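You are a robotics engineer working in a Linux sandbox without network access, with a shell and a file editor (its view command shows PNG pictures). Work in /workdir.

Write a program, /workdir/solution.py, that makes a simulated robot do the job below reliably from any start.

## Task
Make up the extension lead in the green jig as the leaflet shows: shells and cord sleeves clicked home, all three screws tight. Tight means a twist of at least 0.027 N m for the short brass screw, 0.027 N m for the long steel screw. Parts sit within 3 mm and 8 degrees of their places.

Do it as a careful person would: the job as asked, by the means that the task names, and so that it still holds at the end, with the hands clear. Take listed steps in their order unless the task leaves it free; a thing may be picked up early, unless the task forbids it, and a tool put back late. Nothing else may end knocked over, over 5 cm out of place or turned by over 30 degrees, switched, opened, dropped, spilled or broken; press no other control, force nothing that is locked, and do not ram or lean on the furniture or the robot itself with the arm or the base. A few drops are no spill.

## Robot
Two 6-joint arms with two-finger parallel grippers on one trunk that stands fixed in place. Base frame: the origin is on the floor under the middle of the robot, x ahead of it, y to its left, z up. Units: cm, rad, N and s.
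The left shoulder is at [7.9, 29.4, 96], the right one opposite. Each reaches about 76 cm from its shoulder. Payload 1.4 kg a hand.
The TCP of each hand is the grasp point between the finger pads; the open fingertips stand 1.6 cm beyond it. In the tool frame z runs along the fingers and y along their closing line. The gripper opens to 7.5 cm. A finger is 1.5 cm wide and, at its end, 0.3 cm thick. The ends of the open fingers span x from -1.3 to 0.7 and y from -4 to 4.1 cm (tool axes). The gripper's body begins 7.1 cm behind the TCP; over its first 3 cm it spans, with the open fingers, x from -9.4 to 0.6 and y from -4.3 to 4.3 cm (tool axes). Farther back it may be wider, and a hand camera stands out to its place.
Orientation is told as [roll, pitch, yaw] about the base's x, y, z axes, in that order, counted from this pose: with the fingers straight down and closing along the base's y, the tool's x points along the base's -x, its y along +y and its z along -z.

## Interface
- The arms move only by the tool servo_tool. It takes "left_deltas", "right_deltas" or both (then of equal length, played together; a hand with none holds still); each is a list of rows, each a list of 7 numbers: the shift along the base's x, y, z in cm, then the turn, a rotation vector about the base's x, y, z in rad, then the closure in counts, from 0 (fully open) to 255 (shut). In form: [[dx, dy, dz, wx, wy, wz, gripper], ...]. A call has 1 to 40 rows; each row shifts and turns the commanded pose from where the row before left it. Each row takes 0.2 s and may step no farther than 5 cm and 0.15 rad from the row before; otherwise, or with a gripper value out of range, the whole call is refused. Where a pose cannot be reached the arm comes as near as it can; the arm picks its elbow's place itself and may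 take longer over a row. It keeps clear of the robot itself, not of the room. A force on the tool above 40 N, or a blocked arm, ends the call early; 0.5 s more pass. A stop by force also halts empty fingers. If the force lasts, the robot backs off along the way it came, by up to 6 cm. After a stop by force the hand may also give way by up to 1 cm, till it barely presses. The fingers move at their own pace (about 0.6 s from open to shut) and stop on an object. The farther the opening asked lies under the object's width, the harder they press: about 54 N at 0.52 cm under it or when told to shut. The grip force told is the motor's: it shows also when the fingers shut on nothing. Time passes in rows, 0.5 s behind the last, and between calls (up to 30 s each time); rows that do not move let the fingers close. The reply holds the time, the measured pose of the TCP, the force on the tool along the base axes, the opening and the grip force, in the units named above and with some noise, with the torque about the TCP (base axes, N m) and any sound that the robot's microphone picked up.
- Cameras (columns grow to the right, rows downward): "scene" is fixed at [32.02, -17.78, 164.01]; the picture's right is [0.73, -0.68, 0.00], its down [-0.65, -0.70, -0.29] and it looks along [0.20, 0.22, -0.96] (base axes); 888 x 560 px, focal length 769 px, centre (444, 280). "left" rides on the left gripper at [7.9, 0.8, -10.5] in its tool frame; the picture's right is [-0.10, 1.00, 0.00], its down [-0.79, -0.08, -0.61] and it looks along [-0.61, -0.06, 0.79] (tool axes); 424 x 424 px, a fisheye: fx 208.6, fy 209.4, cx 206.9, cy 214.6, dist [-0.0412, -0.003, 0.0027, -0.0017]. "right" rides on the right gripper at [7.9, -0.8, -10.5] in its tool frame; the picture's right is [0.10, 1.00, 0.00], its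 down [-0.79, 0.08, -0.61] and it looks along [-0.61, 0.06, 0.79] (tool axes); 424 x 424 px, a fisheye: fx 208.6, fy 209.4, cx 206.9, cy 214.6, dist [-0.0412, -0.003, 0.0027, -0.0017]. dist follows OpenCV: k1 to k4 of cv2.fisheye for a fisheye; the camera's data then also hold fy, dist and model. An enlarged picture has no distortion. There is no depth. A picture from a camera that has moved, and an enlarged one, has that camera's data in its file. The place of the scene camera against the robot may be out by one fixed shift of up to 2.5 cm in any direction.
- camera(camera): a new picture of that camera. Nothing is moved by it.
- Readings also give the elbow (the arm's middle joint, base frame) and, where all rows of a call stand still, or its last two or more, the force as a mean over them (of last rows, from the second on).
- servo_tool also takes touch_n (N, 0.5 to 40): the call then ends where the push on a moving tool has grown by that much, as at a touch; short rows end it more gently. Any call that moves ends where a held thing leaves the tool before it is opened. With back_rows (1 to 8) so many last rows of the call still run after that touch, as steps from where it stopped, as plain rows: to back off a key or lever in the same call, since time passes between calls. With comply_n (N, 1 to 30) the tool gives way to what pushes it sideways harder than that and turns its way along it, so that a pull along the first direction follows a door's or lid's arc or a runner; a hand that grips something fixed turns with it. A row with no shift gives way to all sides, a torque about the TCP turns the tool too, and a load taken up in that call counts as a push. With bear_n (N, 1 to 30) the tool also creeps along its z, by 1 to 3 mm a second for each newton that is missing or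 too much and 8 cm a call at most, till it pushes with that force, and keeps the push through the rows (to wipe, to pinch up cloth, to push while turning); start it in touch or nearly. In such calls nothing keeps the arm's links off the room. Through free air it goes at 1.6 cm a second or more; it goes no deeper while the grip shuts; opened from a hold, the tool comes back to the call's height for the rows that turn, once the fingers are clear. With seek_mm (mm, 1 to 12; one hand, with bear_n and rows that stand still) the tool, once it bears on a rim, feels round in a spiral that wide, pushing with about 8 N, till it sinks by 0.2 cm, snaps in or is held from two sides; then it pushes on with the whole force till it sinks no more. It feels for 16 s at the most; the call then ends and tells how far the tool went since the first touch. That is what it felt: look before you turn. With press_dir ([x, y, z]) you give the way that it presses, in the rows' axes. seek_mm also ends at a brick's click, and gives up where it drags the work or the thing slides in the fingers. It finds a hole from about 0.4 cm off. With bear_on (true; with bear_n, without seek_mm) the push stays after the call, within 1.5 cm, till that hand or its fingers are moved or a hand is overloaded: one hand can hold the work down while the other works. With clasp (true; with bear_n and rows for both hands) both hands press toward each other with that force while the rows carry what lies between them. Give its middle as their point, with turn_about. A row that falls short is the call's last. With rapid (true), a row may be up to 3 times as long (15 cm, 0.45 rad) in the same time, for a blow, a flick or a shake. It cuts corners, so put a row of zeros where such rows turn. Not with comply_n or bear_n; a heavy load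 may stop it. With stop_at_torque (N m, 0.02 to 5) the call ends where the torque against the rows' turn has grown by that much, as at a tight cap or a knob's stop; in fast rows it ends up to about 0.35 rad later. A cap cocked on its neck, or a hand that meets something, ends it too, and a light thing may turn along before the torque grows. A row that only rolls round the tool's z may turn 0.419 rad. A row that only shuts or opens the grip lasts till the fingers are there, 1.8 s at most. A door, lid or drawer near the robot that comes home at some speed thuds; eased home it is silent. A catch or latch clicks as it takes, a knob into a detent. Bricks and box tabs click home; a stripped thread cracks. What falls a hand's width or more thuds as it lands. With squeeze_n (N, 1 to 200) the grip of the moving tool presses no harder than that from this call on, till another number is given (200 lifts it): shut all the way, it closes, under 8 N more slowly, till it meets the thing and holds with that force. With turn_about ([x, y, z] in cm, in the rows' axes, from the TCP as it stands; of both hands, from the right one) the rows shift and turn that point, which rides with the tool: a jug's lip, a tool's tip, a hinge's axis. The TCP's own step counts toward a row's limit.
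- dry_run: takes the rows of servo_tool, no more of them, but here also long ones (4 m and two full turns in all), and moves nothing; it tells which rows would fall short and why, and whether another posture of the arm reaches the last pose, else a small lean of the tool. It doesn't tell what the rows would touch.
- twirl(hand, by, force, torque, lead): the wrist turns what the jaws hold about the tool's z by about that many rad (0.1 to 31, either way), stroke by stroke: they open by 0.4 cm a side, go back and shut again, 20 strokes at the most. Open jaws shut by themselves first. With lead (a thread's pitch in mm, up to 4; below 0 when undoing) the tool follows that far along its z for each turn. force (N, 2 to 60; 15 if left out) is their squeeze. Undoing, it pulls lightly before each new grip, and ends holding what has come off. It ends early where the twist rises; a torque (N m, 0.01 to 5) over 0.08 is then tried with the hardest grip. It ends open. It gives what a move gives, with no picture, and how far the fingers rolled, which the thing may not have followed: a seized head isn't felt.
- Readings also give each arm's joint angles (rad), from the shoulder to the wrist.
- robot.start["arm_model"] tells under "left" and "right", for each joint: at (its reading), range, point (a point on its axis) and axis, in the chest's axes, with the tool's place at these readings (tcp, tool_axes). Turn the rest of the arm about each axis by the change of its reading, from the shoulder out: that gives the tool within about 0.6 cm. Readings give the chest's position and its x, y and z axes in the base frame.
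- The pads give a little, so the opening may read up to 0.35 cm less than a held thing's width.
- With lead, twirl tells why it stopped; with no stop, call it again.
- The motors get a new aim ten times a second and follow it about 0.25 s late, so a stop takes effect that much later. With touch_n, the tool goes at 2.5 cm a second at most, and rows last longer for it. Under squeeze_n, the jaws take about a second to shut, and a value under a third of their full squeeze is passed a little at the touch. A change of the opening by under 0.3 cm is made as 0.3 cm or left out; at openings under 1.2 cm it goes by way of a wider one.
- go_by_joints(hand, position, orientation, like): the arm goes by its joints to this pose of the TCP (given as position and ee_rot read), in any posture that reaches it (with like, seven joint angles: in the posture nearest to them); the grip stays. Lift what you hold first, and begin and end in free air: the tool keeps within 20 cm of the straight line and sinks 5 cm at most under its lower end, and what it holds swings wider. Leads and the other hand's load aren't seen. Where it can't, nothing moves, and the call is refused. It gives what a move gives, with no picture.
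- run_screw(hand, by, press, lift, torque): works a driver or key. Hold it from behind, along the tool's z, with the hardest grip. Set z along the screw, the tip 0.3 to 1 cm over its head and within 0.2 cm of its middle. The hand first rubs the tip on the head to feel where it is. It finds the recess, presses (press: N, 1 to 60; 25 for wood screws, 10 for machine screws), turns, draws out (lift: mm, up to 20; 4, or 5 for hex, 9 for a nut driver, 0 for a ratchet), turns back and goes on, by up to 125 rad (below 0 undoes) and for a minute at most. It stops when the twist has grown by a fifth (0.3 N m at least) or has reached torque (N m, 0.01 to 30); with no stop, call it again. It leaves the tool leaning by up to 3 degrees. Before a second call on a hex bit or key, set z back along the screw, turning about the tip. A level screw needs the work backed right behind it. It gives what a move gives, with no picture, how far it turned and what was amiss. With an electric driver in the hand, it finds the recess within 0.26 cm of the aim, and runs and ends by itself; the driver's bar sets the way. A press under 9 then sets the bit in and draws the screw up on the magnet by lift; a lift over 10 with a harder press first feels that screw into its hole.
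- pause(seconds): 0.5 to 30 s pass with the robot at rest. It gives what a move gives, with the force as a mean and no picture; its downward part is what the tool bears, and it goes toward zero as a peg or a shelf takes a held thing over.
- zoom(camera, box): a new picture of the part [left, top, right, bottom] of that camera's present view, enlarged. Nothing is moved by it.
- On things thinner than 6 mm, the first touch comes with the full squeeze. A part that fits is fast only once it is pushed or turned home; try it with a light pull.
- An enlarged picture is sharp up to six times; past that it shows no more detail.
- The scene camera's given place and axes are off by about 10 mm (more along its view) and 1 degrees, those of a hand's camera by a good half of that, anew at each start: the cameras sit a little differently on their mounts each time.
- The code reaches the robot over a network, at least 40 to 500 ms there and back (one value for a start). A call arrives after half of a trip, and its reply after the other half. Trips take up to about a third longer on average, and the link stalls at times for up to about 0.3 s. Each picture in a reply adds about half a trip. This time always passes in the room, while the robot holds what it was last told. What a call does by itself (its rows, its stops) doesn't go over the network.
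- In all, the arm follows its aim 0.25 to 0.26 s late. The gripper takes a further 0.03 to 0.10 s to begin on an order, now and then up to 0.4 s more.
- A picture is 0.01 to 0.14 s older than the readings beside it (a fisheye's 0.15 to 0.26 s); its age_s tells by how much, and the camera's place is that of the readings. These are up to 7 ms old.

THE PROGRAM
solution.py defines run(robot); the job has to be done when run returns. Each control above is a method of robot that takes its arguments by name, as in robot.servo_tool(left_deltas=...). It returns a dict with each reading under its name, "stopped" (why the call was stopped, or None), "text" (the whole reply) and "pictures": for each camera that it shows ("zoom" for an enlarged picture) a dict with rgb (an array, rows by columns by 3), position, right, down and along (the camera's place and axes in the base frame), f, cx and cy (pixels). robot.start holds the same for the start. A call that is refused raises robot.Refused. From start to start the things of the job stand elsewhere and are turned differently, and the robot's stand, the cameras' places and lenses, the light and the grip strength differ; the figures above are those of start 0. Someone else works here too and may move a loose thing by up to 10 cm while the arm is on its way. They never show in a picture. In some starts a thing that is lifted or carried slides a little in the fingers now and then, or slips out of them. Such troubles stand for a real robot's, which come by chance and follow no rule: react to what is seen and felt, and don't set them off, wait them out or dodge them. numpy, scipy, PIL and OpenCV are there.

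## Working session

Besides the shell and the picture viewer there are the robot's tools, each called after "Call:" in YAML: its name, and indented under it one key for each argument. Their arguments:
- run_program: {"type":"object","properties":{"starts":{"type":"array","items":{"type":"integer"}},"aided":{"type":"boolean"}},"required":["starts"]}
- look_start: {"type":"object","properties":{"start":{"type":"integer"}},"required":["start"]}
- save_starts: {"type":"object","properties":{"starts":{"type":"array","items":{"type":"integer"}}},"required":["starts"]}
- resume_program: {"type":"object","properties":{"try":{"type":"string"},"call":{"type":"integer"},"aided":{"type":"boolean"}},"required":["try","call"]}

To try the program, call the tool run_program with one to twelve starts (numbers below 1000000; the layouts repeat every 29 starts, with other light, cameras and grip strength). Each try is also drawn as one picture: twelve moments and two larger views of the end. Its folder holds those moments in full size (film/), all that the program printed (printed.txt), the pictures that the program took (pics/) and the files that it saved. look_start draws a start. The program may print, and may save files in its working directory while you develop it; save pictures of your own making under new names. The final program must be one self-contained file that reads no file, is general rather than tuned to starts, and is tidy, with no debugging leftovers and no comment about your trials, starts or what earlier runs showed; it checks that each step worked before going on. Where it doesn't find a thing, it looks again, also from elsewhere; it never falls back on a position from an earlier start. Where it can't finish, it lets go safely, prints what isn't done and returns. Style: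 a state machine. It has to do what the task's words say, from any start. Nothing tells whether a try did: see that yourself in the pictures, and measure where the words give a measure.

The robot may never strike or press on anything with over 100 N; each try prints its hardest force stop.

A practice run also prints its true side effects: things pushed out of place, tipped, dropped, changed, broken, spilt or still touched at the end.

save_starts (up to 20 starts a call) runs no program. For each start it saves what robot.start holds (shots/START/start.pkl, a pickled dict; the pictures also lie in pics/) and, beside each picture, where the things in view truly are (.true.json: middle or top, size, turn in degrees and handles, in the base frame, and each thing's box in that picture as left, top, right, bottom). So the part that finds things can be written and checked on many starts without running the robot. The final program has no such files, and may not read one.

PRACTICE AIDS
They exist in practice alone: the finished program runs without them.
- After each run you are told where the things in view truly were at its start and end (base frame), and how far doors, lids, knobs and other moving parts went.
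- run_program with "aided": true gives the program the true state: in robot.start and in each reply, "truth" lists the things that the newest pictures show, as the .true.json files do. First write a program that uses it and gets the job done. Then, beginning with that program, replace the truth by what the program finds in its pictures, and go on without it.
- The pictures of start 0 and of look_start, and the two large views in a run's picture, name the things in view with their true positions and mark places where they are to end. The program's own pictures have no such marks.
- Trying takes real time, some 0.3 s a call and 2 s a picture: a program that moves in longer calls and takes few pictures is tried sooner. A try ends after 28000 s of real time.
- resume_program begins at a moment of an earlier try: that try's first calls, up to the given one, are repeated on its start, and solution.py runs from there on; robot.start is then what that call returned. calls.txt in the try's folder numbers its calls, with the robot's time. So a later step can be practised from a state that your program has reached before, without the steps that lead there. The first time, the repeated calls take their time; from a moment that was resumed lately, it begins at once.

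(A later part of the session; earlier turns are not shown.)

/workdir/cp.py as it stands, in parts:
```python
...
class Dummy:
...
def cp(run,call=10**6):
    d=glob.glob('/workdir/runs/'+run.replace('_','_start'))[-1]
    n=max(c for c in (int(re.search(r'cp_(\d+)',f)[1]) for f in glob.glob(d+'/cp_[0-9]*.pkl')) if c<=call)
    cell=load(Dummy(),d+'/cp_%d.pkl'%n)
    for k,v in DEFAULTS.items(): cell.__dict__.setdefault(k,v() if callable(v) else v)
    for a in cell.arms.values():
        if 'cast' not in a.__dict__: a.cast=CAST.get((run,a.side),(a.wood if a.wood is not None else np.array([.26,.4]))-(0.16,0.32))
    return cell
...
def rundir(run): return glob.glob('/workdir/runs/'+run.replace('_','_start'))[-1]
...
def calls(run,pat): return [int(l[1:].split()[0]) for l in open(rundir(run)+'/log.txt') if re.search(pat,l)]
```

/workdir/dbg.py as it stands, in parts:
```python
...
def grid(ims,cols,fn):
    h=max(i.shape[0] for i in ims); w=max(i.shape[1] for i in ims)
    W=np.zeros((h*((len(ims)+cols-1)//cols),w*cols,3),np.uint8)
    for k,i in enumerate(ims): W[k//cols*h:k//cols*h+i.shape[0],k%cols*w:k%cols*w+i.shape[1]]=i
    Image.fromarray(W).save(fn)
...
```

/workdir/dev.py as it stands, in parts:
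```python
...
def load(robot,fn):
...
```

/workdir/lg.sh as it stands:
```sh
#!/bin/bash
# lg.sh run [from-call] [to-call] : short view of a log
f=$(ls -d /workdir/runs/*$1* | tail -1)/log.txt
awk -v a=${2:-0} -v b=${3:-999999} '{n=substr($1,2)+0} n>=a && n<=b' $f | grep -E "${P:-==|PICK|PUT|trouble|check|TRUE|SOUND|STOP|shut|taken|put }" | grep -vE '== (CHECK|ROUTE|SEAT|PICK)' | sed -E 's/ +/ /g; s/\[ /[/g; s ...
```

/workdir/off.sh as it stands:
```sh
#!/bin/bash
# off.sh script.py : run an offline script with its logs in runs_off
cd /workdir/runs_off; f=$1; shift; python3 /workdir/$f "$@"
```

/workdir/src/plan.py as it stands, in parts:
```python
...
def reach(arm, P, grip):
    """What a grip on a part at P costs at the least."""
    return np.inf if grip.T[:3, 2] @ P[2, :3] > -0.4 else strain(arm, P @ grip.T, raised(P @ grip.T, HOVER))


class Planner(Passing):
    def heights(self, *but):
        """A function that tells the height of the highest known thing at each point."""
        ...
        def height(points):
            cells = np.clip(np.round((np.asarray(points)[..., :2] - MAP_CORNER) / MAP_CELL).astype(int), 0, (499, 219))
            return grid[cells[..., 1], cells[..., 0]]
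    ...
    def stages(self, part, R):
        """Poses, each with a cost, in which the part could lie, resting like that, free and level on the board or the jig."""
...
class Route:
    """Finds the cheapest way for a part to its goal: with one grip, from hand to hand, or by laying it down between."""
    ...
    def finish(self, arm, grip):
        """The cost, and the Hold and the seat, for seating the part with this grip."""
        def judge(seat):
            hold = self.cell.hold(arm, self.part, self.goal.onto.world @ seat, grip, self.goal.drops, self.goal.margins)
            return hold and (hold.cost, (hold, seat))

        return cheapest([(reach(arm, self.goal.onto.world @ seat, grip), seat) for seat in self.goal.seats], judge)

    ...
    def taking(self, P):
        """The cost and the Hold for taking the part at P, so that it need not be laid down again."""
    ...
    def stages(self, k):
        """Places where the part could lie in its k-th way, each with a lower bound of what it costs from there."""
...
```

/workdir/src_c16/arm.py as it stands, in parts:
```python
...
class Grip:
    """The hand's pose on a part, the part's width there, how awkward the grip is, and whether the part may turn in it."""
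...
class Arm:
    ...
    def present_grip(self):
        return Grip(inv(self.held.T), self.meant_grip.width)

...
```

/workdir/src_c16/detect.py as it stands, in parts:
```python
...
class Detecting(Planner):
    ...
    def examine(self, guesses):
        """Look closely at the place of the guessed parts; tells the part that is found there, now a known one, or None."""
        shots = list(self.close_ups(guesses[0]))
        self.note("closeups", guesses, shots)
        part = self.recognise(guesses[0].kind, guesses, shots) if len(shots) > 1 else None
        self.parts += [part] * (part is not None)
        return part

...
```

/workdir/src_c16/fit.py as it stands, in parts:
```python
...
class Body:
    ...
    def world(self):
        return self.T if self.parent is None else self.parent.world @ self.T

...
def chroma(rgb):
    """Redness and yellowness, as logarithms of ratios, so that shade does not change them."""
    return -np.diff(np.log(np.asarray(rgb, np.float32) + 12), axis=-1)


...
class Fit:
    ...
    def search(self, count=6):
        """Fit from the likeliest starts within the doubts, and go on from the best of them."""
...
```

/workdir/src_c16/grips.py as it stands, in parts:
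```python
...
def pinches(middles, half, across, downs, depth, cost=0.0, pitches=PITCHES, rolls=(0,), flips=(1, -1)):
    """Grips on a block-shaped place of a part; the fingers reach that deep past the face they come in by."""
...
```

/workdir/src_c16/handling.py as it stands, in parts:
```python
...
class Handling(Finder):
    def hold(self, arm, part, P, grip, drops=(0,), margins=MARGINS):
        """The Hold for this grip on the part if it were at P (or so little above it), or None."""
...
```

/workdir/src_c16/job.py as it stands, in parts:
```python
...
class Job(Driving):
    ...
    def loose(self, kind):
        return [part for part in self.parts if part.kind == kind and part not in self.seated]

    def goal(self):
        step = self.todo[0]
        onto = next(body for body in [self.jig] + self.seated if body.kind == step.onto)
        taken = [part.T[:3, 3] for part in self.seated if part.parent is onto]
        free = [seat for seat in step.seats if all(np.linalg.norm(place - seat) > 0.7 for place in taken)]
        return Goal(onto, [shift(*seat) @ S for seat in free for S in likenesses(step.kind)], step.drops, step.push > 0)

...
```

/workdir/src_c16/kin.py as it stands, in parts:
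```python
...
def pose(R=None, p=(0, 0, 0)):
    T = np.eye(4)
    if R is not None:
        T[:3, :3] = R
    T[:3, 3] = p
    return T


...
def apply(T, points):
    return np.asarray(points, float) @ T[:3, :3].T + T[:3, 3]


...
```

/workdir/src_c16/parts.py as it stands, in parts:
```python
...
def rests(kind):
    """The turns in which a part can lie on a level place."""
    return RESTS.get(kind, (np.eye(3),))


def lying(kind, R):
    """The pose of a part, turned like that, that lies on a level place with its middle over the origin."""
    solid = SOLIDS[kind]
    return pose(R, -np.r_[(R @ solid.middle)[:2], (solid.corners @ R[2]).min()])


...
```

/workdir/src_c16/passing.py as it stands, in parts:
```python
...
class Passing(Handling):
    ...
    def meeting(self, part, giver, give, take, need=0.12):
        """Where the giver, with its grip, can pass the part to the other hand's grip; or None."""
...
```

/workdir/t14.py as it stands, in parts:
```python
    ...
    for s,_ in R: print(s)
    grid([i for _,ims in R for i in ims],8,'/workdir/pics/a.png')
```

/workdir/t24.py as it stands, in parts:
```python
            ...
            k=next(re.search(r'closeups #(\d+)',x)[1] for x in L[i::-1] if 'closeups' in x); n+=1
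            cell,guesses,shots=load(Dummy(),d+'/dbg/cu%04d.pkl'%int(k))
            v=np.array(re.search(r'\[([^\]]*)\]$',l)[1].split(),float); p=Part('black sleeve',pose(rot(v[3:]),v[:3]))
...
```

```bash
cd /workdir && sed -n 1,94p src/detect.py; grep -h "\] put \|\] PUT " runs/087_start{21,23,27,28,73,77,26,24}/log.txt | grep -A1 "w=0.54" | grep " put " | sed -E 's/ +/ /g; s/array//g' | cut -c1-80
```

```text
from plan import *

# ---------------------------------------------------------------- finding loose parts in a picture

METALS = {"rail": "brass", "prong": "brass", "brass screw": "brass", "steel screw": "steel"}
EVIDENCE = {"rail": 35, "prong": 32, "brass screw": 16, "steel screw": 14, "black sleeve": 30, "white sleeve": 30}
WOOD, PAD = (0.16, 0.32), 110


def disc(radius):
    return cv2.getStructuringElement(cv2.MORPH_ELLIPSE, (2 * int(radius) + 1,) * 2)


def bins(normals):
    return np.round(np.arctan2(normals[:, 1], normals[:, 0]) / np.pi * 8).astype(int) % 8


def strange_edges(shot, outlined, covered):
    """At half size, for each of eight directions: the edges of the picture that no known thing accounts for."""
    known = np.zeros((8, *shot.rgb.shape[:2]), np.uint8)
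    for body in outlined:
        e = Edges(shot, body, outlined + covered, 3000)
        u, v = np.round(e.pixels).astype(int).T
        for k in (-1, 0, 1):
            known[(bins(e.normals) + k) % 8, v, u] = 1
    hidden = cv2.dilate(silhouette(shot, covered), disc(3))
    planes = [np.where(cv2.dilate(mask, disc(3)) | hidden, 0.03, plane) for mask, plane in zip(known, edge_planes(shot.image, 2 * EDGE_CONTRAST ** 2))]
    return [np.sqrt(cv2.GaussianBlur(plane, (0, 0), 2.0)[::2, ::2]) for plane in planes]


def tint(shot, metal, point, covered):
    """At half size, from 0 to 1: how much the things near the point have that metal's colour."""
    red, yellow = np.moveaxis(chroma(cv2.GaussianBlur(shot.image, (0, 0), 0.8)[::2, ::2]) - shot.cast - WOOD, 2, 0)
    if metal == "brass":
        plane = np.minimum(yellow - red - 0.02, 1.5 * yellow) / 0.13
    else:
        scale = shot.f / np.linalg.norm(point - shot.camera.world[:3, 3]) / 2
        thin = cv2.morphologyEx(red, cv2.MORPH_BLACKHAT, disc(0.7 * scale))
        plane = np.minimum(np.minimum(thin - 0.025, 0.03 - red), -0.05 - yellow) / 0.07
    return np.where(cv2.dilate(silhouette(shot, covered), disc(2))[::2, ::2], 0, np.tanh(np.maximum(plane, 0))).astype(np.float32)


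def core(solid):
    """Steps from the solid's middle along its length, with weights: positive inside it, negative just past its ends."""
    half = np.eye(3)[np.argmax(solid.high - solid.low)] * (solid.high - solid.middle)
    shares = np.r_[np.linspace(-0.85, 0.85, 12), np.outer(1 + np.array([0.3, 0.6]) / half.max(), (1, -1)).ravel()]
    return np.outer(shares, half), np.where(np.abs(shares) < 1, 1 / 12, -0.17)


def template(shot, solid, T, count=70):
    """Points of the solid's picture about its middle's, each with a map's number and a weight: edges, then inside and outside."""
    eye = apply(inv(T), shot.camera.world[:3, 3])
    index = solid.facing(eye)
    index = index[np.linspace(0, len(index) - 1, min(len(index), 2 * count)).astype(int)]
    index = index[~solid.hides(eye, solid.points[index])]
    points, middle = apply(T, solid.points[index]), shot.project(apply(T, solid.middle))
    pixels = shot.project(points)
    t = shot.project(points + 0.01 * solid.tangents[index] @ T[:3, :3].T) - pixels
    weights = np.linalg.norm(t, axis=1) * solid.weights[index]
    ray = eye - solid.points[index]
    weights *= np.where(((ray * solid.n1[index]).sum(1) > 0) == ((ray * solid.n2[index]).sum(1) > 0), 0.4, 1)
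    steps, signs = core(solid)
    return [(pixels - middle, bins(np.c_[-t[:, 1], t[:, 0]]), weights / weights.sum()),
            (shot.project(apply(T, solid.middle + steps)) - middle, np.full(len(steps), 8), signs)]


def matches(shot, maps, kind, tile, span, count):
    """The best few (score, pixel of the middle, rotation) for a kind of part within a span (cm) of the tile's middle."""
    solid = SOLIDS[kind]
    corners = shot.project(tile + box(-span, span, -span, span, 0, 0)) / 2
    low, high = (np.clip(c, 0, len(maps[0])).astype(int) for c in (corners.min(0), corners.max(0)))
    maps = np.pad(maps, ((0, 0), (PAD, PAD), (PAD, PAD)), constant_values=0.15)
    steps = int(2 * np.pi * solid.radius / 0.3)
    best, which, tried = np.zeros((high - low)[::-1], np.float32), np.zeros((high - low)[::-1], int), []
    if not best.size:
        return []

    def summed(offsets, numbers, weights):
        score = np.zeros_like(best)
        for (u, v), k, w in zip(np.clip(np.round(offsets / 2), -PAD, PAD).astype(int) + low + PAD, numbers, weights):
            cv2.scaleAdd(maps[k, v:v + best.shape[0], u:u + best.shape[1]], w, score, score)
        return score

    for R, yaw in product(rests(kind), np.arange(steps) * 2 * np.pi / steps):
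        edges, inside = template(shot, solid, pose(rz(yaw), tile) @ lying(kind, R))
        score = summed(*edges) * (np.maximum(summed(*inside), 0) + 0.05 if kind in METALS else 1)
        which[score > best] = len(tried)
        np.maximum(best, score, out=best)
        tried.append(rz(yaw) @ R)
    peaks = np.argwhere(best >= cv2.dilate(best, np.ones((13, 13), np.uint8)))
    peaks = sorted(map(tuple, peaks), key=lambda p: -best[p])[:count]
    return [(float(best[p]), 2.0 * (low + p[::-1]), tried[which[p]]) for p in peaks]


[1267 2856s] put (([-0.058, 0.044, 0.198]), ([0.006, 0.001, 0. ])) [ 0.626 -3.50
[1436 3253s] put (([ 0.117, -0.017, -0.139]), ([ 0.002, -0. , -0.001])) [-0.997 
[1522 3461s] put (([-0.137, -0.167, -0.089]), ([-0.003, 0.006, -0.002])) [ 0.514
[1395 2609s] put (([-0.092, 0.083, -0.126]), ([0.007, 0.004, 0.003])) [-0.296 -1
[1487 2816s] put (([-0.098, 0.102, -0.097]), ([ 0.003, 0.006, -0.001])) [1.097 0
[1629 3091s] put (([ 0.015, -0.038, -0.149]), ([ 0.003, 0. , -0. ])) [-0.403 0.4
[1398 3268s] put (([-0.046, 0.017, -0.038]), ([-0.002, 0.001, 0.001])) [ 0.498 -
[1449 3391s] put (([ 0.06 , -0.027, -0.091]), ([ 0.004, -0.005, -0.004])) [-0.59
[1540 3606s] put (([-0.009, 0.006, -0.04 ]), ([ 0.003, -0. , 0. ])) [ 0.702 -0.4
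[1675 3916s] put (([ 0.002, -0.095, 0.084]), ([-0.006, -0.001, 0.002])) [ 0.401 
[1172 2241s] put (([-0.015, 0.066, -0.005]), ([0. , 0.003, 0.004])) [ 2.416 -2.5
[1263 2425s] put (([-0.022, 0.071, -0.081]), ([-0.001, 0.001, -0.004])) [ 0.502 
[1437 2778s] put (([ 0.008, 0.016, -0.085]), ([-0.001, 0.004, -0.002])) [-0.606 
[1084 2374s] put (([-0.106, 0.103, 0.035]), ([0.006, 0.004, 0.001])) [ 0.299 -0.
[1305 2942s] put (([ 0.017, -0.079, -0.096]), ([-0.002, 0.004, -0.003])) [0.9 0.
[1425 3234s] put (([-0.087, -0.03 , 0.081]), ([ 0.001, 0.006, -0.005])) [-0.8 1.
[1361 2904s] put (([ 0.015, 0.001, -0.115]), ([ 0.001, -0.001, 0. ])) [ 0.002 -0
[1546 3320s] put (([-0.008, 0.027, -0.11 ]), ([ 0. , -0.001, 0. ])) [ 0.605 -0.2
[1634 3537s] put (([0.027, 0.001, 0.11 ]), ([ 0.004, 0.002, -0.001])) [ 1.966 -5
[1197 2331s] put (([-0.089, 0.011, -0.117]), ([0.003, 0.005, 0.001])) [-0.398 -1
[1554 3072s] put (([ 0.027, -0.019, -0.013]), ([-0.001, -0.001, 0.003])) [-0.491
[1644 3262s] put (([-0.164, 0.132, -0.699]), ([0.008, 0.006, 0.002])) [ 0.504 -1
[1728 3429s] put (([ 0.031, -0.009, -0.057]), ([-0.003, -0.004, 0.001])) [ 0.698
[1827 3628s] put (([0.108, 0.023, 0.17 ]), ([ 0.002, -0.001, -0.002])) [ 1.102 -
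[1434 2886s] put (([-0.114, -0.152, -0.721]), ([-0.002, 0.001, -0.003])) [ 0.406
[1524 3076s] put (([-0.017, -0.004, -0.13 ]), ([-0.003, 0.002, 0.002])) [ 0.507 
[1618 3291s] put (([-0.028, -0.12 , -1.332]), ([0.01 , 0.008, 0.002])) [ 1.011 -
```

```bash
cd /workdir && cat > t32.py <<'X'
from cp import *
ims=[]
for run,n in (('087_25',231),('087_25',238),('087_24',243),('087_26',305),('087_22',0)):
    d=rundir(run)
    if n==0:
        n=int([re.search(r'#(\d+)',l)[1] for l in open(d+'/log.txt') if 'closeups' in l and int(l[1:].split()[0])>1290][0])
    cell,guesses,shots=load(Dummy(),d+'/dbg/cu%04d.pkl'%n)
    for s in shots[:3]:
        im=cv2.resize(s.rgb,(260,260),interpolation=cv2.INTER_AREA); cv2.putText(im,'%s %d'%(run,n),(4,14),0,.45,(255,255,0),1); ims.append(im)
grid(ims,6,'/workdir/pics/a.png')
X
./off.sh t32.py
```

```text
(no output)
```

View /workdir/pics/a.png

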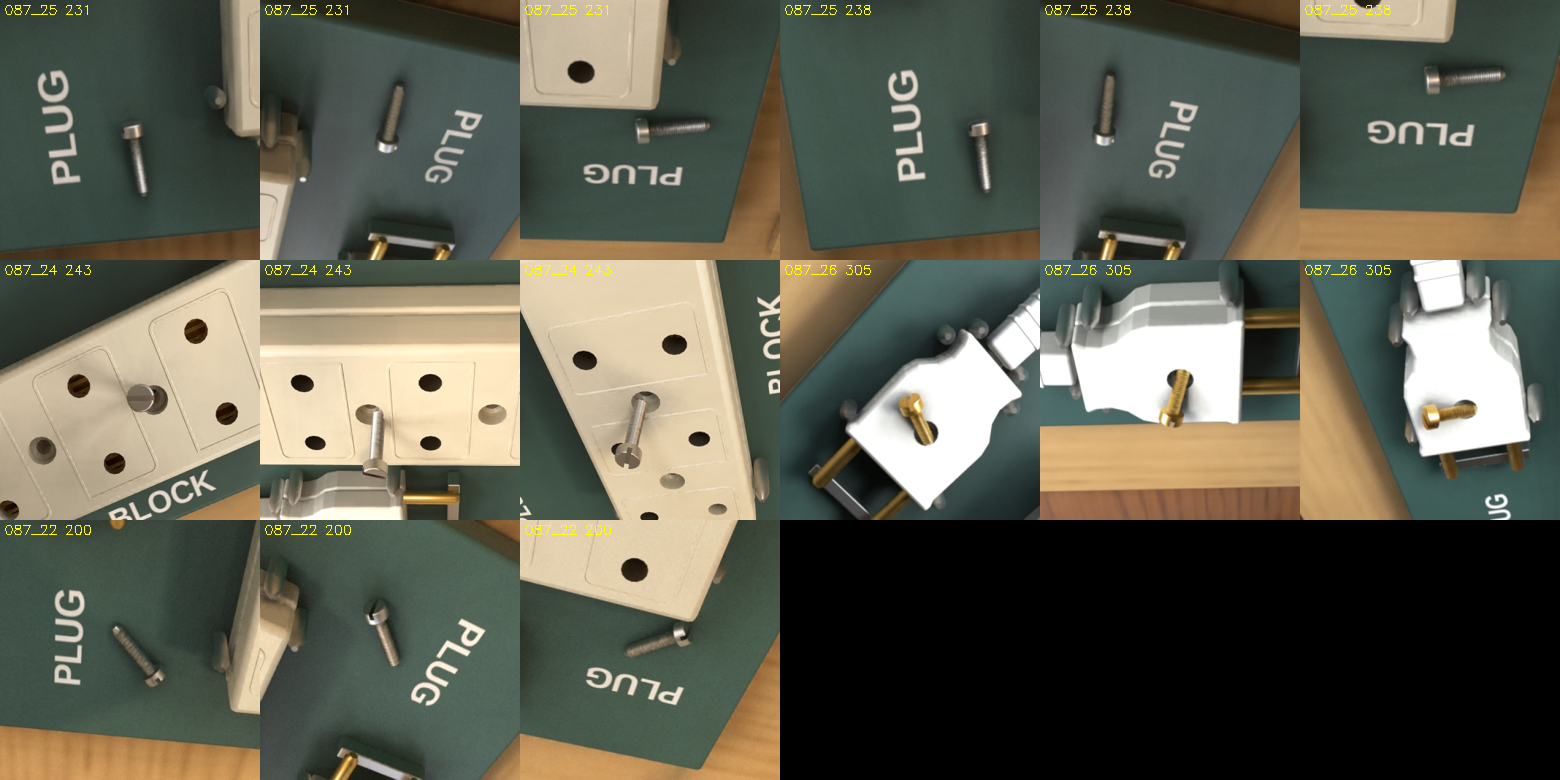

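```bash
cd /workdir && cat > t33.py <<'X'
from cp import *
for p in PITCHES:
    g=next(pinches([(0,0,-1.45)],(0.145,0.145,0.4),"y","-x",0.26,pitches=[p])); print(round(np.degrees(p)),g.T[:3,3].round(2),g.T[:3,2].round(2),round(g.cost,2), 'top of finger along screw within 0.6 of tip', apply(g.T,np.c_[FINGER_OUTLINE[:,0],np.zeros(5),FINGER_OUTLINE[:,1]])[1:,2].max().round(2))
for run,n in (('087_25',231),('087_22',200),('087_24',243)):
    cell,guesses,shots=load(Dummy(),rundir(run)+'/dbg/cu%04d.pkl'%n)
    s=shots[0]; c=chroma(cv2.GaussianBlur(s.image,(0,0),0.8))-s.cast-WOOD; k=424/260
    pts={'087_25':dict(steel=(138,165),head=(133,131),jig=(190,60),text=(48,150)),'087_22':dict(steel=(136,130),jig=(190,230),text=(62,130)),'087_24':dict(steel=(141,139),lid=(60,150))}[run]
    for nme,(u,v) in pts.items(): print(run,nme,c[int(v*k),int(u*k)].round(2),s.image[int(v*k),int(u*k)].round(0))
X
./off.sh t33.py; grep -n "def chroma" -A5 src/*.py | cut -d- -f3-; for s in 21 22 23 24 25 26 27 28 73 77 20 75; do awk '/== PICK cream lower/{exit} /found steel/{printf "%.0f/%.1f ",$6,$7}' runs/087_start$s/log.txt; echo -n " || "; done; echo; grep -h "found steel" runs/087_start24/log.txt | awk '$6>4.5' | cut -c1-100 | sed -E 's/ +/ /g' | tail -12;  grep -h "found steel" runs/087_start25/log.txt | awk '$6>4.5 && $7>0.3' | cut -c1-100| sed -E 's/ +/ /g'
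```

```text
0 [ 1.48  0.   -1.51] [-1.  0.  0.] 0.02 top of finger along screw within 0.6 of tip -0.81
-12 [ 1.56  0.   -1.47] [-0.98  0.   -0.21] 0.14 top of finger along screw within 0.6 of tip -1.08
12 [ 1.54  0.   -1.53] [-0.98  0.    0.21] 0.02 top of finger along screw within 0.6 of tip -0.54
-24 [ 1.57  0.   -1.27] [-0.91  0.   -0.41] 0.4 top of finger along screw within 0.6 of tip -1.22
24 [ 1.53  0.   -1.68] [-0.91  0.    0.41] 0.15 top of finger along screw within 0.6 of tip -0.45
-34 [ 1.51  0.   -1.04] [-0.83  0.   -0.56] 0.72 top of finger along screw within 0.6 of tip -1.28
34 [ 1.46  0.   -1.78] [-0.83  0.    0.56] 0.37 top of finger along screw within 0.6 of tip -0.39
087_25 steel [-0.22 -0.35] [191. 187. 181.]
087_25 head [-0.15 -0.28] [117. 107.  95.]
087_25 jig [-0.4 -0.3] [42. 51. 46.]
087_25 text [-0.42 -0.28] [62. 79. 70.]
087_22 steel [-0.23 -0.31] [111. 106.  91.]
087_22 jig [0.04 0.07] [170. 120.  68.]
087_22 text [-0.48 -0.31] [65. 82. 71.]
087_24 steel [-0.14 -0.25] [96. 83. 69.]
087_24 lid [-0.18 -0.27] [199. 182. 155.]
src/fit.py:216:def chroma(rgb):
    """Redness and yellowness, as logarithms of ratios, so that shade does not change them."""
    return -np.diff(np.log(np.asarray(rgb, np.float32) + 12), axis=-1)


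def silhouette(shot, bodies):
10/0.7 4/0.0 0/0.9 -1/0.6 -8/0.7 1/0.7 14/0.7  || -4/0.7 14/0.8 9/0.6 10/0.7  || 20/0.7 9/0.6 10/0.6  || 17/0.6 17/0.7  || 9/0.7 7/0.6 1/0.7 -0/0.6 -6/0.5 -2/0.4 -2/0.5 -1/0.9 3/0.2 -5/0.3  || 16/0.6 18/0.7  || 18/0.6 7/0.1 12/0.8  || 14/0.8 18/0.6  || 16/0.5 11/0.7  || 18/0.8 9/0.6 8/0.6  || 1/0.5 -0/0.7 5/0.1 -5/0.1 13/0.6 16/0.4  || 19/0.7 0/0.6 -1/0.6 -8/0.4 -13/0.6 14/0.6  || 
[1700 3444s] found steel screw 9.936 0.374 [ 1.22 -0.736 2.105 1.055 -1.447 1.4 ]
[1795 3662s] found steel screw 6.48 0.853 [11.564 1.459 1.291 -0.283 1.846 0.5 ]
[1817 3720s] found steel screw 5.981 0.82 [11.501 1.424 1.316 -2.199 -0.526 -1.69 ]
[1817 3720s] found steel screw 7.118 0.89 [11.835 1.696 1.231 -0.558 1.746 0.365]
[1845 3794s] found steel screw 6.265 0.791 [11.994 1.721 1.311 -2.127 -0.582 -1.698]
[2060 4430s] found steel screw 9.126 0.119 [-5.657 0.954 1.891 -1.961 0.484 -1.851]
[2167 4736s] found steel screw 4.831 0.238 [-5.418 -9.501 0.174 -2.185 0.053 -2.177]
[2198 4820s] found steel screw 16.677 0.524 [-14.864 -1.42 0.308 -1.916 -0.328 -2.097]
[2226 4897s] found steel screw 13.952 0.57 [-14.701 -1.503 0.265 -1.903 -0.279 -2.067]
[2249 4967s] found steel screw 16.745 0.554 [-14.676 -1.482 0.249 -1.879 -0.193 -2.013]
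[2314 5199s] found steel screw 22.262 0.098 [-2.306 -1.046 3.203 1.649 -0.719 1.865]
[2566 5911s] found steel screw 12.014 0.966 [ 4.637 -8.558 0.409 -1.283 -1.015 -1.722]
[181 477s] found steel screw 8.627 0.679 [-30.101 1.822 0.254 1.792 -0.534 1.972]
[181 477s] found steel screw 6.892 0.633 [-30.098 1.82 0.19 0.263 1.477 -0.652]
[1517 3323s] found steel screw 4.576 0.914 [18.478 2.584 0.271 -1.904 -0.441 -2.008]
[1623 3546s] found steel screw 5.878 0.963 [21.994 3.266 0.243 0.352 -1.511 0.333]
[1992 4485s] found steel screw 4.562 0.871 [19.413 -4.652 0.306 -1.182 -1.132 -1.231]
```

```bash
cd /workdir && for s in 21 22 23 24 25 26 27 28 73 77; do echo "## $s"; awk '/== (PICK|FIND) black sleeve/{f=1} /== NEXT white sleeve/{f=0} f' runs/087_start$s/log.txt | grep -E "\] (PUT|put|check|trouble|SOUND|== PRESS)" | sed -E 's/ +/ /g; s/\[ /[/g; s/ [0-9]+s\]/]/; s/array//g; s/black sleeve//; s/real.*//' | awk '/PUT/{printf "\n%s PUT %s %s %s %s", $1,$3,$4,$6,$7; next} /\] put/{printf " put%s%s%s",$3,$4,$5; next} {$1=""; printf " %s",substr($0,1,58)}'; echo; done
```

```text
## 21

[842] PUT right tilt=[12. x=[-1. 0.] put(([0.104,0.077,-0.124]),  SOUND heard: snap  check [-0.026 -0.002 -0.016 -0.019 -0.025 -0.012] 0.038  == PRESS
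## 22

[684] PUT right tilt=[-0. x=[-1. 0.] put(([-0.018,0.02,  SOUND heard: snap  check [-0.015 0.015 -0.034 0.004 -0.014 0.01 ] -0.006  == PRESS
## 23

[788] PUT right tilt=[0. x=[-1. -0.] put(([-0.042,-0.016,-0.017]),  check [0.446 -0.126 0.228 -0.043 0.031 0.107] 0.246  trouble the does not sit in its place
[845] PUT right tilt=[-24. x=[-0.9 -0. put(([0.005,0.041,-0.051]),  check [0.119 -0.133 0.27 0.132 0.116 0.093] 0.332  == PRESS  trouble the does not click
[966] PUT right tilt=[-12. x=[-1. -0.] put(([-0.02,-0.019,  SOUND heard: snap  check [-0.019 0.015 -0.024 0.036 -0.003 0.008] -0.002  == PRESS
## 24

[711] PUT right tilt=[24. x=[-0.9 0. put(([0.021,0.061,-0.398]),  check [0.265 0.454 -0.057 -0.017 0.173 0.198] -0.051  trouble the does not sit in its place  trouble the is not where it was
[800] PUT right tilt=[10. x=[-1. 0.] put(([-0.039,0.109,-0.083]),  SOUND heard: snap  check [-0.017 -0.011 -0.042 0.045 0.009 -0.008] -0.022  == PRESS
## 25

[676] PUT right tilt=[-12. x=[1. 0.] put(([0.071,-0.048,-0.346]),  check [-0.027 -0.34 -0.127 0.036 0.008 0.135] -0.111  trouble the does not sit in its place
[747] PUT right tilt=[-24. x=[0.9 -0. put(([-0.024,0.042,-0.134]),  SOUND heard: snap  check [-0.041 -0.022 -0.012 0.005 -0.018 0.009] 0.022  == PRESS
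## 26

[725] PUT right tilt=[12. x=[-1. -0.] put(([0.01,-0.134,  check [0.176 -0.01 0.312 0.084 0.118 0.1 ] 0.352  trouble the does not sit in its place  check [0.163 -0.047 0.275 0.119 0.117 0.096] 0.331  == PRESS  SOUND heard: snap
## 27

[970] PUT right tilt=[12. x=[-1. 0.] put(([0.156,0.037,-0.115]),  SOUND heard: snap  check [-0.032 0.027 -0.014 0.02 -0.006 0.015] 0.005  == PRESS
## 28

[665] PUT right tilt=[12. x=[-1. 0.] put(([0.044,0.054,-0.091]),  check [-0.06 0.039 0.208 0.074 0.051 0.042] 0.241  == PRESS  SOUND heard: snap
## 73

[604] PUT right tilt=[0. x=[-1. 0.] put(([0.181,0.002,-0.278]),  check [0.416 -0.114 0.227 -0.033 0.034 0.121] 0.239  trouble the does not sit in its place
[666] PUT right tilt=[12. x=[-1. 0.] put(([-0.073,-0.055,-0.039]),  check [-0.017 0.068 0.174 0.021 0.088 0.08 ] 0.185  == PRESS  trouble the has been moved
[730] PUT right tilt=[-24. x=[-0.9 -0. put(([-0.028,-0.015,-0.07  check [-0.116 0.033 0.208 0.056 0.05 0.048] 0.232  == PRESS  SOUND heard: snap
## 77

[708] PUT right tilt=[0. x=[-1. -0.] put(([0.003,-0.139,-0.254]),  check [0.411 -0.02 0.142 0.005 -0.019 0.029] 0.177  trouble the does not sit in its place
[785] PUT right tilt=[-12. x=[-1. -0.] put(([-0.159,0.146,-0.038]),  check [0.216 -0.101 0.218 0.001 0.125 0.063] 0.223  trouble the does not sit in its place
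[859] PUT right tilt=[13. x=[-1. -0.] put(([-0.038,-0.009,-0.025]),  check [0.429 0.014 0.155 -0.016 0.068 0.117] 0.16  trouble the does not sit in its place
[927] PUT right tilt=[-23. x=[-0.9 -0. put(([-0.055,-0.057,-0.024]),  check [0.37 -0.005 0.343 0.045 -0.043 0.031] 0.439  trouble the does not sit in its place
[986] PUT right tilt=[-12. x=[1. -0.] put(([-0.035,0.143,-0.144]),  check [-0.067 0.043 0.227 0.101 0.051 0.044] 0.272  == PRESS  SOUND heard: snap
```

```bash
cd /workdir && cat > t34.py <<'X'
from cp import *
for run in ('087_28','087_23','087_73','087_27','087_77'):
    c=calls(run,'== TIGHTEN')[0]; cell=cp(run,c); cell.note=lambda *a:None
    r=cell.arms['right']; print(run,'turn',tw(r.meant_grip.T@inv(WORKING_GRIP.T)).round(1),'present',tw(r.present_grip().T@inv(WORKING_GRIP.T)).round(1),r.width)
    part=r.held; l=cell.arms['left']
    if run in('087_28','087_27'):
      for turn in (-0.7,-0.52,-0.35,-0.2,0,0.2,0.35,0.52,0.7):
        g=Grip(pose(rz(np.pi+turn))@WORKING_GRIP.T,WORKING_GRIP.width)
        r.held=None; l.held=part
        m=cell.meeting(part,l,FETCHING_GRIP,g,0.2); print('  ',turn,m and round(m.cost,2),end=';')
      print()
X
./off.sh t34.py; for s in 28 23 27 77 21 26; do echo "# $s"; grep -E "\] (stroke|slot|== TIGHTEN)" runs/087_start$s/log.txt | awk '/TIGHTEN/{printf "\n"; next} /slot/{s=sprintf("%.0f%s",$4,($5=="True"?"S":"")); next} $4>5 {printf "%s:%.2f/%s ", s,$4,$NF}'; echo; done; P="PICK|route|step|found|trouble" ./lg.sh 087_start20 520 760
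```

```text
087_28 turn [  0.   0.   0.   0.  -0. 180.] present [ -0.   -0.   -0.   -0.1   0.  180. ] 1.6
   -0.7 1.14;   -0.52 0.53;   -0.35 0.34;   -0.2 0.15;   0 0.15;   0.2 0.15;   0.35 0.36;   0.52 0.54;   0.7 1.16;
087_23 turn [  0.   0.   0.   0.  -0. 180.] present [  0.1  -0.   -0.   -0.2   0.  180. ] 1.55
087_73 turn [  0.   0.   0.   0.  -0. 180.] present [  0.    0.    0.   -0.1  -0.  180. ] 1.58
087_27 turn [   0.    0.    0.    0.    0. -160.] present [   0.1    0.    -0.     0.2   -0.2 -160. ] 1.46
   -0.7 None;   -0.52 None;   -0.35 1.05;   -0.2 0.39;   0 0.11;   0.2 0.11;   0.35 0.31;   0.52 1.25;   0.7 None;
087_77 turn [  0.   0.   0.   0.  -0. 180.] present [ -0.    0.   -0.    0.1  -0.  180. ] 1.54
# 28

38:5.57/1.6 0:6.19/1.6 36:6.81/1.6 34S:6.92/1.58 34S:6.97/1.58 
134:5.57/1.5 106:6.18/1.46 126S:6.29/1.45 124S:6.39/1.45 
24:5.56/1.43 160:6.18/1.43 24:6.33/1.43 
# 23

46:5.55/1.45 12:6.15/1.45 
126:5.57/1.45 80:6.18/1.45 130:6.80/1.45 128S:6.91/1.45 126S:7.02/1.45 136S:7.13/1.45 128S:7.24/1.45 122S:7.35/1.45 120S:7.41/1.45 
134:5.56/1.45 88:6.17/1.45 74S:6.29/1.45 70S:6.39/1.45 120:6.61/1.45 122S:6.68/1.45 
# 27

10S:5.58/1.46 140:6.20/1.46 170:6.36/1.46 
148:5.57/1.46 104:6.18/1.46 142:6.44/1.46 
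164:5.32/1.46 70:5.94/1.46 64S:6.05/1.46 66S:6.16/1.46 20:6.38/1.46 18S:6.50/1.46 16S:6.53/1.46 10S:6.64/1.46 164:6.74/1.46 164S:6.85/1.46 170S:6.96/1.46 164S:6.99/1.46 162S:7.10/1.46 164S:7.21/1.46 162S:7.32/1.46 162S:7.43/1.46 164S:7.54/1.46 160S:7.65/1.46 
162:8.27/1.46 160S:8.38/1.46 164S:8.49/1.46 128:8.99/1.46 160:9.61/1.46 142S:9.72/1.46 148S:9.83/1.46 142S:9.94/1.46 116:10.06/1.46 
# 77

40:5.58/1.44 22S:5.69/1.44 10S:5.80/1.44 12S:5.91/1.44 156:6.41/1.44 30:6.55/1.44 
24S:5.58/1.44 20S:5.69/1.44 12S:5.79/1.4 156:6.32/1.4 148S:6.43/1.4 146S:6.54/1.4 144S:6.65/1.4 142S:6.76/1.4 106:7.12/1.4 28:7.74/1.4 34S:7.85/1.4 34S:7.96/1.4 34S:8.07/1.4 34S:8.18/1.4 38S:8.29/1.4 40S:8.33/1.4 
78S:5.57/1.36 176:6.19/1.29 178S:6.30/1.29 0S:6.41/1.29 178S:6.52/1.29 88:7.00/1.29 90S:7.11/1.29 92S:7.22/1.29 166:7.52/1.29 92:8.14/1.29 18:8.57/1.29 
# 21

82:5.58/1.49 40:6.19/1.49 80:6.81/1.49 80S:6.86/1.49 64S:6.86/1.49 62S:6.97/1.49 62S:6.99/1.49 62S:7.10/1.49 62S:7.21/1.49 62S:7.32/1.45 62S:7.43/1.45 62S:7.54/1.45 62S:7.59/1.45 
42:5.57/1.45 2:6.19/1.45 40:6.81/1.45 32S:6.90/1.45 32S:6.92/1.45 
96:5.57/1.45 128:6.19/1.45 96:6.81/1.45 118:7.43/1.45 24:8.05/1.45 26S:8.15/1.45 12S:8.26/1.45 120:8.81/1.45 126S:8.92/1.45 34:9.27/1.45 118:9.89/1.45 118S:10.00/1.45 28:10.38/1.45 28S:10.49/1.45 26S:10.60/1.45 118:11.17/1.45 126S:11.28/1.45 28:11.65/1.45 118:11.67/1.45 
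# 26

82:5.58/1.48 42:6.20/1.48 80:6.54/1.44 80S:6.66/1.44 78S:6.76/1.44 78S:6.88/1.44 78S:6.92/1.44 
46:5.57/1.44 10:6.19/1.44 146:6.81/1.44 88:7.43/1.44 90S:7.54/1.44 86S:7.65/1.44 86S:7.76/1.44 86S:7.80/1.44 
170S:5.57/1.44 66:6.19/1.44 118:6.46/1.44 
[529] route prong inf
[529] PICK left tilt=[-12. -0.] x=[-0.8 -0.6] open=1.49 cost=0.21 gT=[0.06 0.01 1.6 ] w=0.39 drop=0.00 [-12.47 -3.25 0.26 -12.36 -4.46 -142.34]
[583] found prong 36.232 0.852 [-24.575 -0.402 0.265 -0.271 0.011 -3.128]
[583] route prong inf
[583] PICK left tilt=[12. -0.] x=[1. 0.] open=1.49 cost=0.10 gT=[0.5 -0.01 1.57] w=0.39 drop=0.00 [-24.58 -0.4 0.26 -15.53 0.65 -179.24]
[624] found prong 41.54 0.722 [-24.473 -0.383 0.363 -0.285 0.016 -3.124]
[624] route prong inf
[624] PICK left tilt=[12. -0.] x=[1. 0.] open=1.49 cost=0.10 gT=[0.52 -0.01 1.56] w=0.39 drop=0.00 [-24.47 -0.38 0.36 -16.31 0.93 -179. ]
[663] found prong 35.595 0.732 [-24.629 -0.43 0.329 0.278 -0.013 3.117]
[663] route prong inf
[663] PICK left tilt=[-0. 0.] x=[-1. 0.] open=1.49 cost=0.17 gT=[0.25 -0.01 1.55] w=0.39 drop=0.00 [-24.63 -0.43 0.33 15.92 -0.73 178.56]
[702] found prong 37.759 0.831 [-24.369 -0.419 0.368 0.011 -0.16 0.002]
[702] route prong inf
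[702] PICK left tilt=[-21. 1.] x=[-0.9 0. ] open=1.50 cost=0.10 gT=[-0.66 0. 1.69] w=0.40 drop=0.00 [-24.37 -0.42 0.37 0.61 -9.18 0.13]
[747] found prong 20.632 0.706 [-3.527 -0.422 1.716 0.032 -0.153 0.797]
[747] found prong 21.806 0.758 [-3.522 -0.428 1.653 0.032 -0.153 0.796]
[747] route prong inf
[747] PICK left tilt=[-33. -2.] x=[-0.6 -0.6] open=1.50 cost=0.05 gT=[-0.81 0. 1.69] w=0.40 drop=0.00 [-3.52 -0.43 1.65 1.85 -8.78 45.6 ]
```

```bash
cd /workdir && cat > t30.py <<'X'
from cp import *
for run,call in (('087_20',583),):
    cell=cp(run,call); cell.note=lambda *a:None
    g=cell.goal(); part=cell.loose('prong')[0]; t=time.time()
    R=Route(cell,part,g)
    print('seat',tw(g.onto.world@g.seats[0]).round(1))
    for arm in cell.arms.values():
        for i,grip in enumerate(GRIPS['prong']):
            f=R.finish(arm,grip)[0]
            if f<np.inf: print('finish',arm.side,i,round(f,2),grip.T[:3,3].round(2),'z',grip.T[:3,2].round(2),'y',grip.T[:3,1].round(1),round(grip.cost,2))
    st=R.stages(0); print(len(st))
    for c,a,P in sorted(st,key=lambda s:s[1])[:8]: print(round(c,2),round(a,2),tw(P).round(1),R.taking(P)[0])
    print(sorted(set(tuple(P[:2,3].round(0)) for c,a,P in st)))
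X
./off.sh t30.py
```

```text
seat [ 1.9  0.8  2.  -0.2 -0.2 -1.4]
finish right 2 1.44 [-0.22  0.    1.67] z [-0.21  0.   -0.98] y [0. 1. 0.] 0.1
finish right 12 0.41 [0.06 0.   1.64] z [-0.56  0.   -0.83] y [ 0. -1.  0.] 1.23
finish right 30 1.39 [-0.47  0.    1.67] z [-0.21  0.   -0.98] y [0. 1. 0.] 0.3
finish right 32 0.56 [-0.38  0.    1.65] z [-0.41  0.   -0.91] y [0. 1. 0.] 0.59
finish right 40 0.46 [-0.19  0.    1.64] z [-0.56  0.   -0.83] y [ 0. -1.  0.] 1.43
60
0.0 inf [-2.5  0.   1.8  0.  -9.2  0. ] inf
0.0 inf [ -2.5   0.    1.8  14.4  -0.  179.4] inf
0.2 inf [-24.5  -0.5   0.2   0.   -9.2   0. ] inf
0.2 inf [-24.5  -0.5   0.2  14.4  -0.  179.4] inf
0.22 inf [-17.5   0.5   0.2   0.   -9.2   0. ] inf
0.22 inf [-17.5   0.5   0.2  14.4  -0.  179.4] inf
0.4 inf [ 2.5  5.   0.2  0.  -9.2  0. ] inf
0.4 inf [  2.5   5.    0.2  14.4  -0.  179.4] inf
[(np.float64(-28.0), np.float64(2.0)), (np.float64(-26.0), np.float64(-0.0)), (np.float64(-25.0), np.float64(0.0)), (np.float64(-24.0), np.float64(-0.0)), (np.float64(-22.0), np.float64(0.0)), (np.float64(-20.0), np.float64(2.0)), (np.float64(-18.0), np.float64(0.0)), (np.float64(-16.0), np.float64(-6.0)), (np.float64(-16.0), np.float64(-2.0)), (np.float64(-16.0), np.float64(0.0)), (np.float64(-16.0), np.float64(4.0)), (np.float64(-15.0), np.float64(-7.0)), (np.float64(-8.0), np.float64(-4.0)), (np.float64(-8.0), np.float64(4.0)), (np.float64(-7.0), np.float64(4.0)), (np.float64(-6.0), np.float64(5.0)), (np.float64(-6.0), np.float64(6.0)), (np.float64(-4.0), np.float64(-0.0)), (np.float64(-4.0), np.float64(6.0)), (np.float64(-3.0), np.float64(0.0)), (np.float64(-2.0), np.float64(-2.0)), (np.float64(-2.0), np.float64(0.0)), (np.float64(2.0), np.float64(5.0)), (np.float64(4.0), np.float64(6.0))]
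```

```bash
cd /workdir && cat > t30.py <<'X'
from cp import *
for run,call in (('087_20',583),):
    cell=cp(run,call); cell.note=lambda *a:None
    g=cell.goal(); part=cell.loose('prong')[0]; t=time.time()
    R=Route(cell,part,g); arm=cell.arms['right']
    fin=[gr for gr in GRIPS['prong'] if R.finish(arm,gr)[0]<np.inf]
    rest=lying('prong',rests('prong')[0]); height=cell.heights(part)
    for y in np.arange(6,-9.1,-1.5):
        row=''
        for x in np.arange(-24,14,1.5):
            z=float(height(np.array([x,y,0]))); n=0; m=0
            for yaw in np.radians(np.arange(0,360,30)):
                P=pose(rz(yaw),(x,y,z))@rest
                ok=[gr for gr in fin if reach(arm,P,gr)<np.inf]; n+=bool(ok)
                m+=any(cell.hold(arm,part,P,gr,PICK_DROPS) for gr in ok[:5]) if ok and (abs(z)<.1 or abs(z-1.55)<.1) and x%3==0 and y%3==0 else 0
            row+=' %s%x%s'%('j' if z>1 else '.' if abs(z)<.1 else '#',n,m or ' ')
        print('%5.1f'%y,row)
X
time ./off.sh t30.py
```

```text
  6.0  #0  #0  #0  #0  #0  .0  .0  .0  #0  #0  .0  .0  .0  .0  .0  .0  .0  .0  .0  .0  .0  .1  .2  .2  .31 .4 
  4.5  .0  .0  .0  .0  .0  .0  .0  .0  .0  .0  .0  .0  .0  .0  .0  .0  .0  .0  .0  .2  .2  .3  .4  .4  .4  .4 
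  3.0  .0  .0  .0  .0  .0  .0  .0  .0  .0  .0  .0  .0  .0  j0  j0  j0  j0  j1  .3  .3  .41 .5  .51 .5  .6  j6 
  1.5  .0  .0  .0  .0  .0  .0  .0  .0  j0  j0  .0  .0  .0  j0  j0  j1  j3  j3  j4  j5  j5  j5  j5  .6  .6  .6 
  0.0  .0  .0  .0  .0  .0  .0  .0  .0  j0  j0  .0  .0  .0  j1  j22 j4  j43 j5  j5  j5  j5  j6  j66 .6  .77 .8 
 -1.5  .0  .0  .0  .0  .0  .0  .0  .0  .0  .0  .0  .0  .2  j3  j4  j5  j5  j5  j5  j5  j6  j7  j7  .8  .8  j8 
 -3.0  .0  j0  .0  .0  .0  .0  .0  .0  .0  .0  .0  .2  .3  j3  j55 j5  j55 j5  j72 j7  j75 j8  j99 .a  .a4 jc 
 -4.5  .0  .0  .0  .0  j0  .0  .0  .0  .0  #0  .2  .3  .4  j5  j5  j5  j6  j7  j7  j8  j9  j9  jb  .c  .c  .c 
 -6.0  .0  .0  #0  .0  .0  .0  .0  .0  .2  .2  .44 .4  .51 j5  j6  j7  j7  j7  j9  j9  jb  jc  jc12 .c  .c12 .c 
 -7.5  .0  .0  .0  .0  .0  .0  .0  .2  .2  #4  .4  .5  .6  j6  j7  j7  j8  j9  jb  jc  jc  jc  jc  .c  .c  .c 
 -9.0  .0  #0  .0  .0  j0  .0  .11 .2  .4  .4  .53 .6  .61 j7  j84 j9  ja5 jc  jc7 jc  jc3 jc  jc12 .c  .c12 .c 
real	0m14.812s
user	0m14.233s
sys	0m0.473s
```

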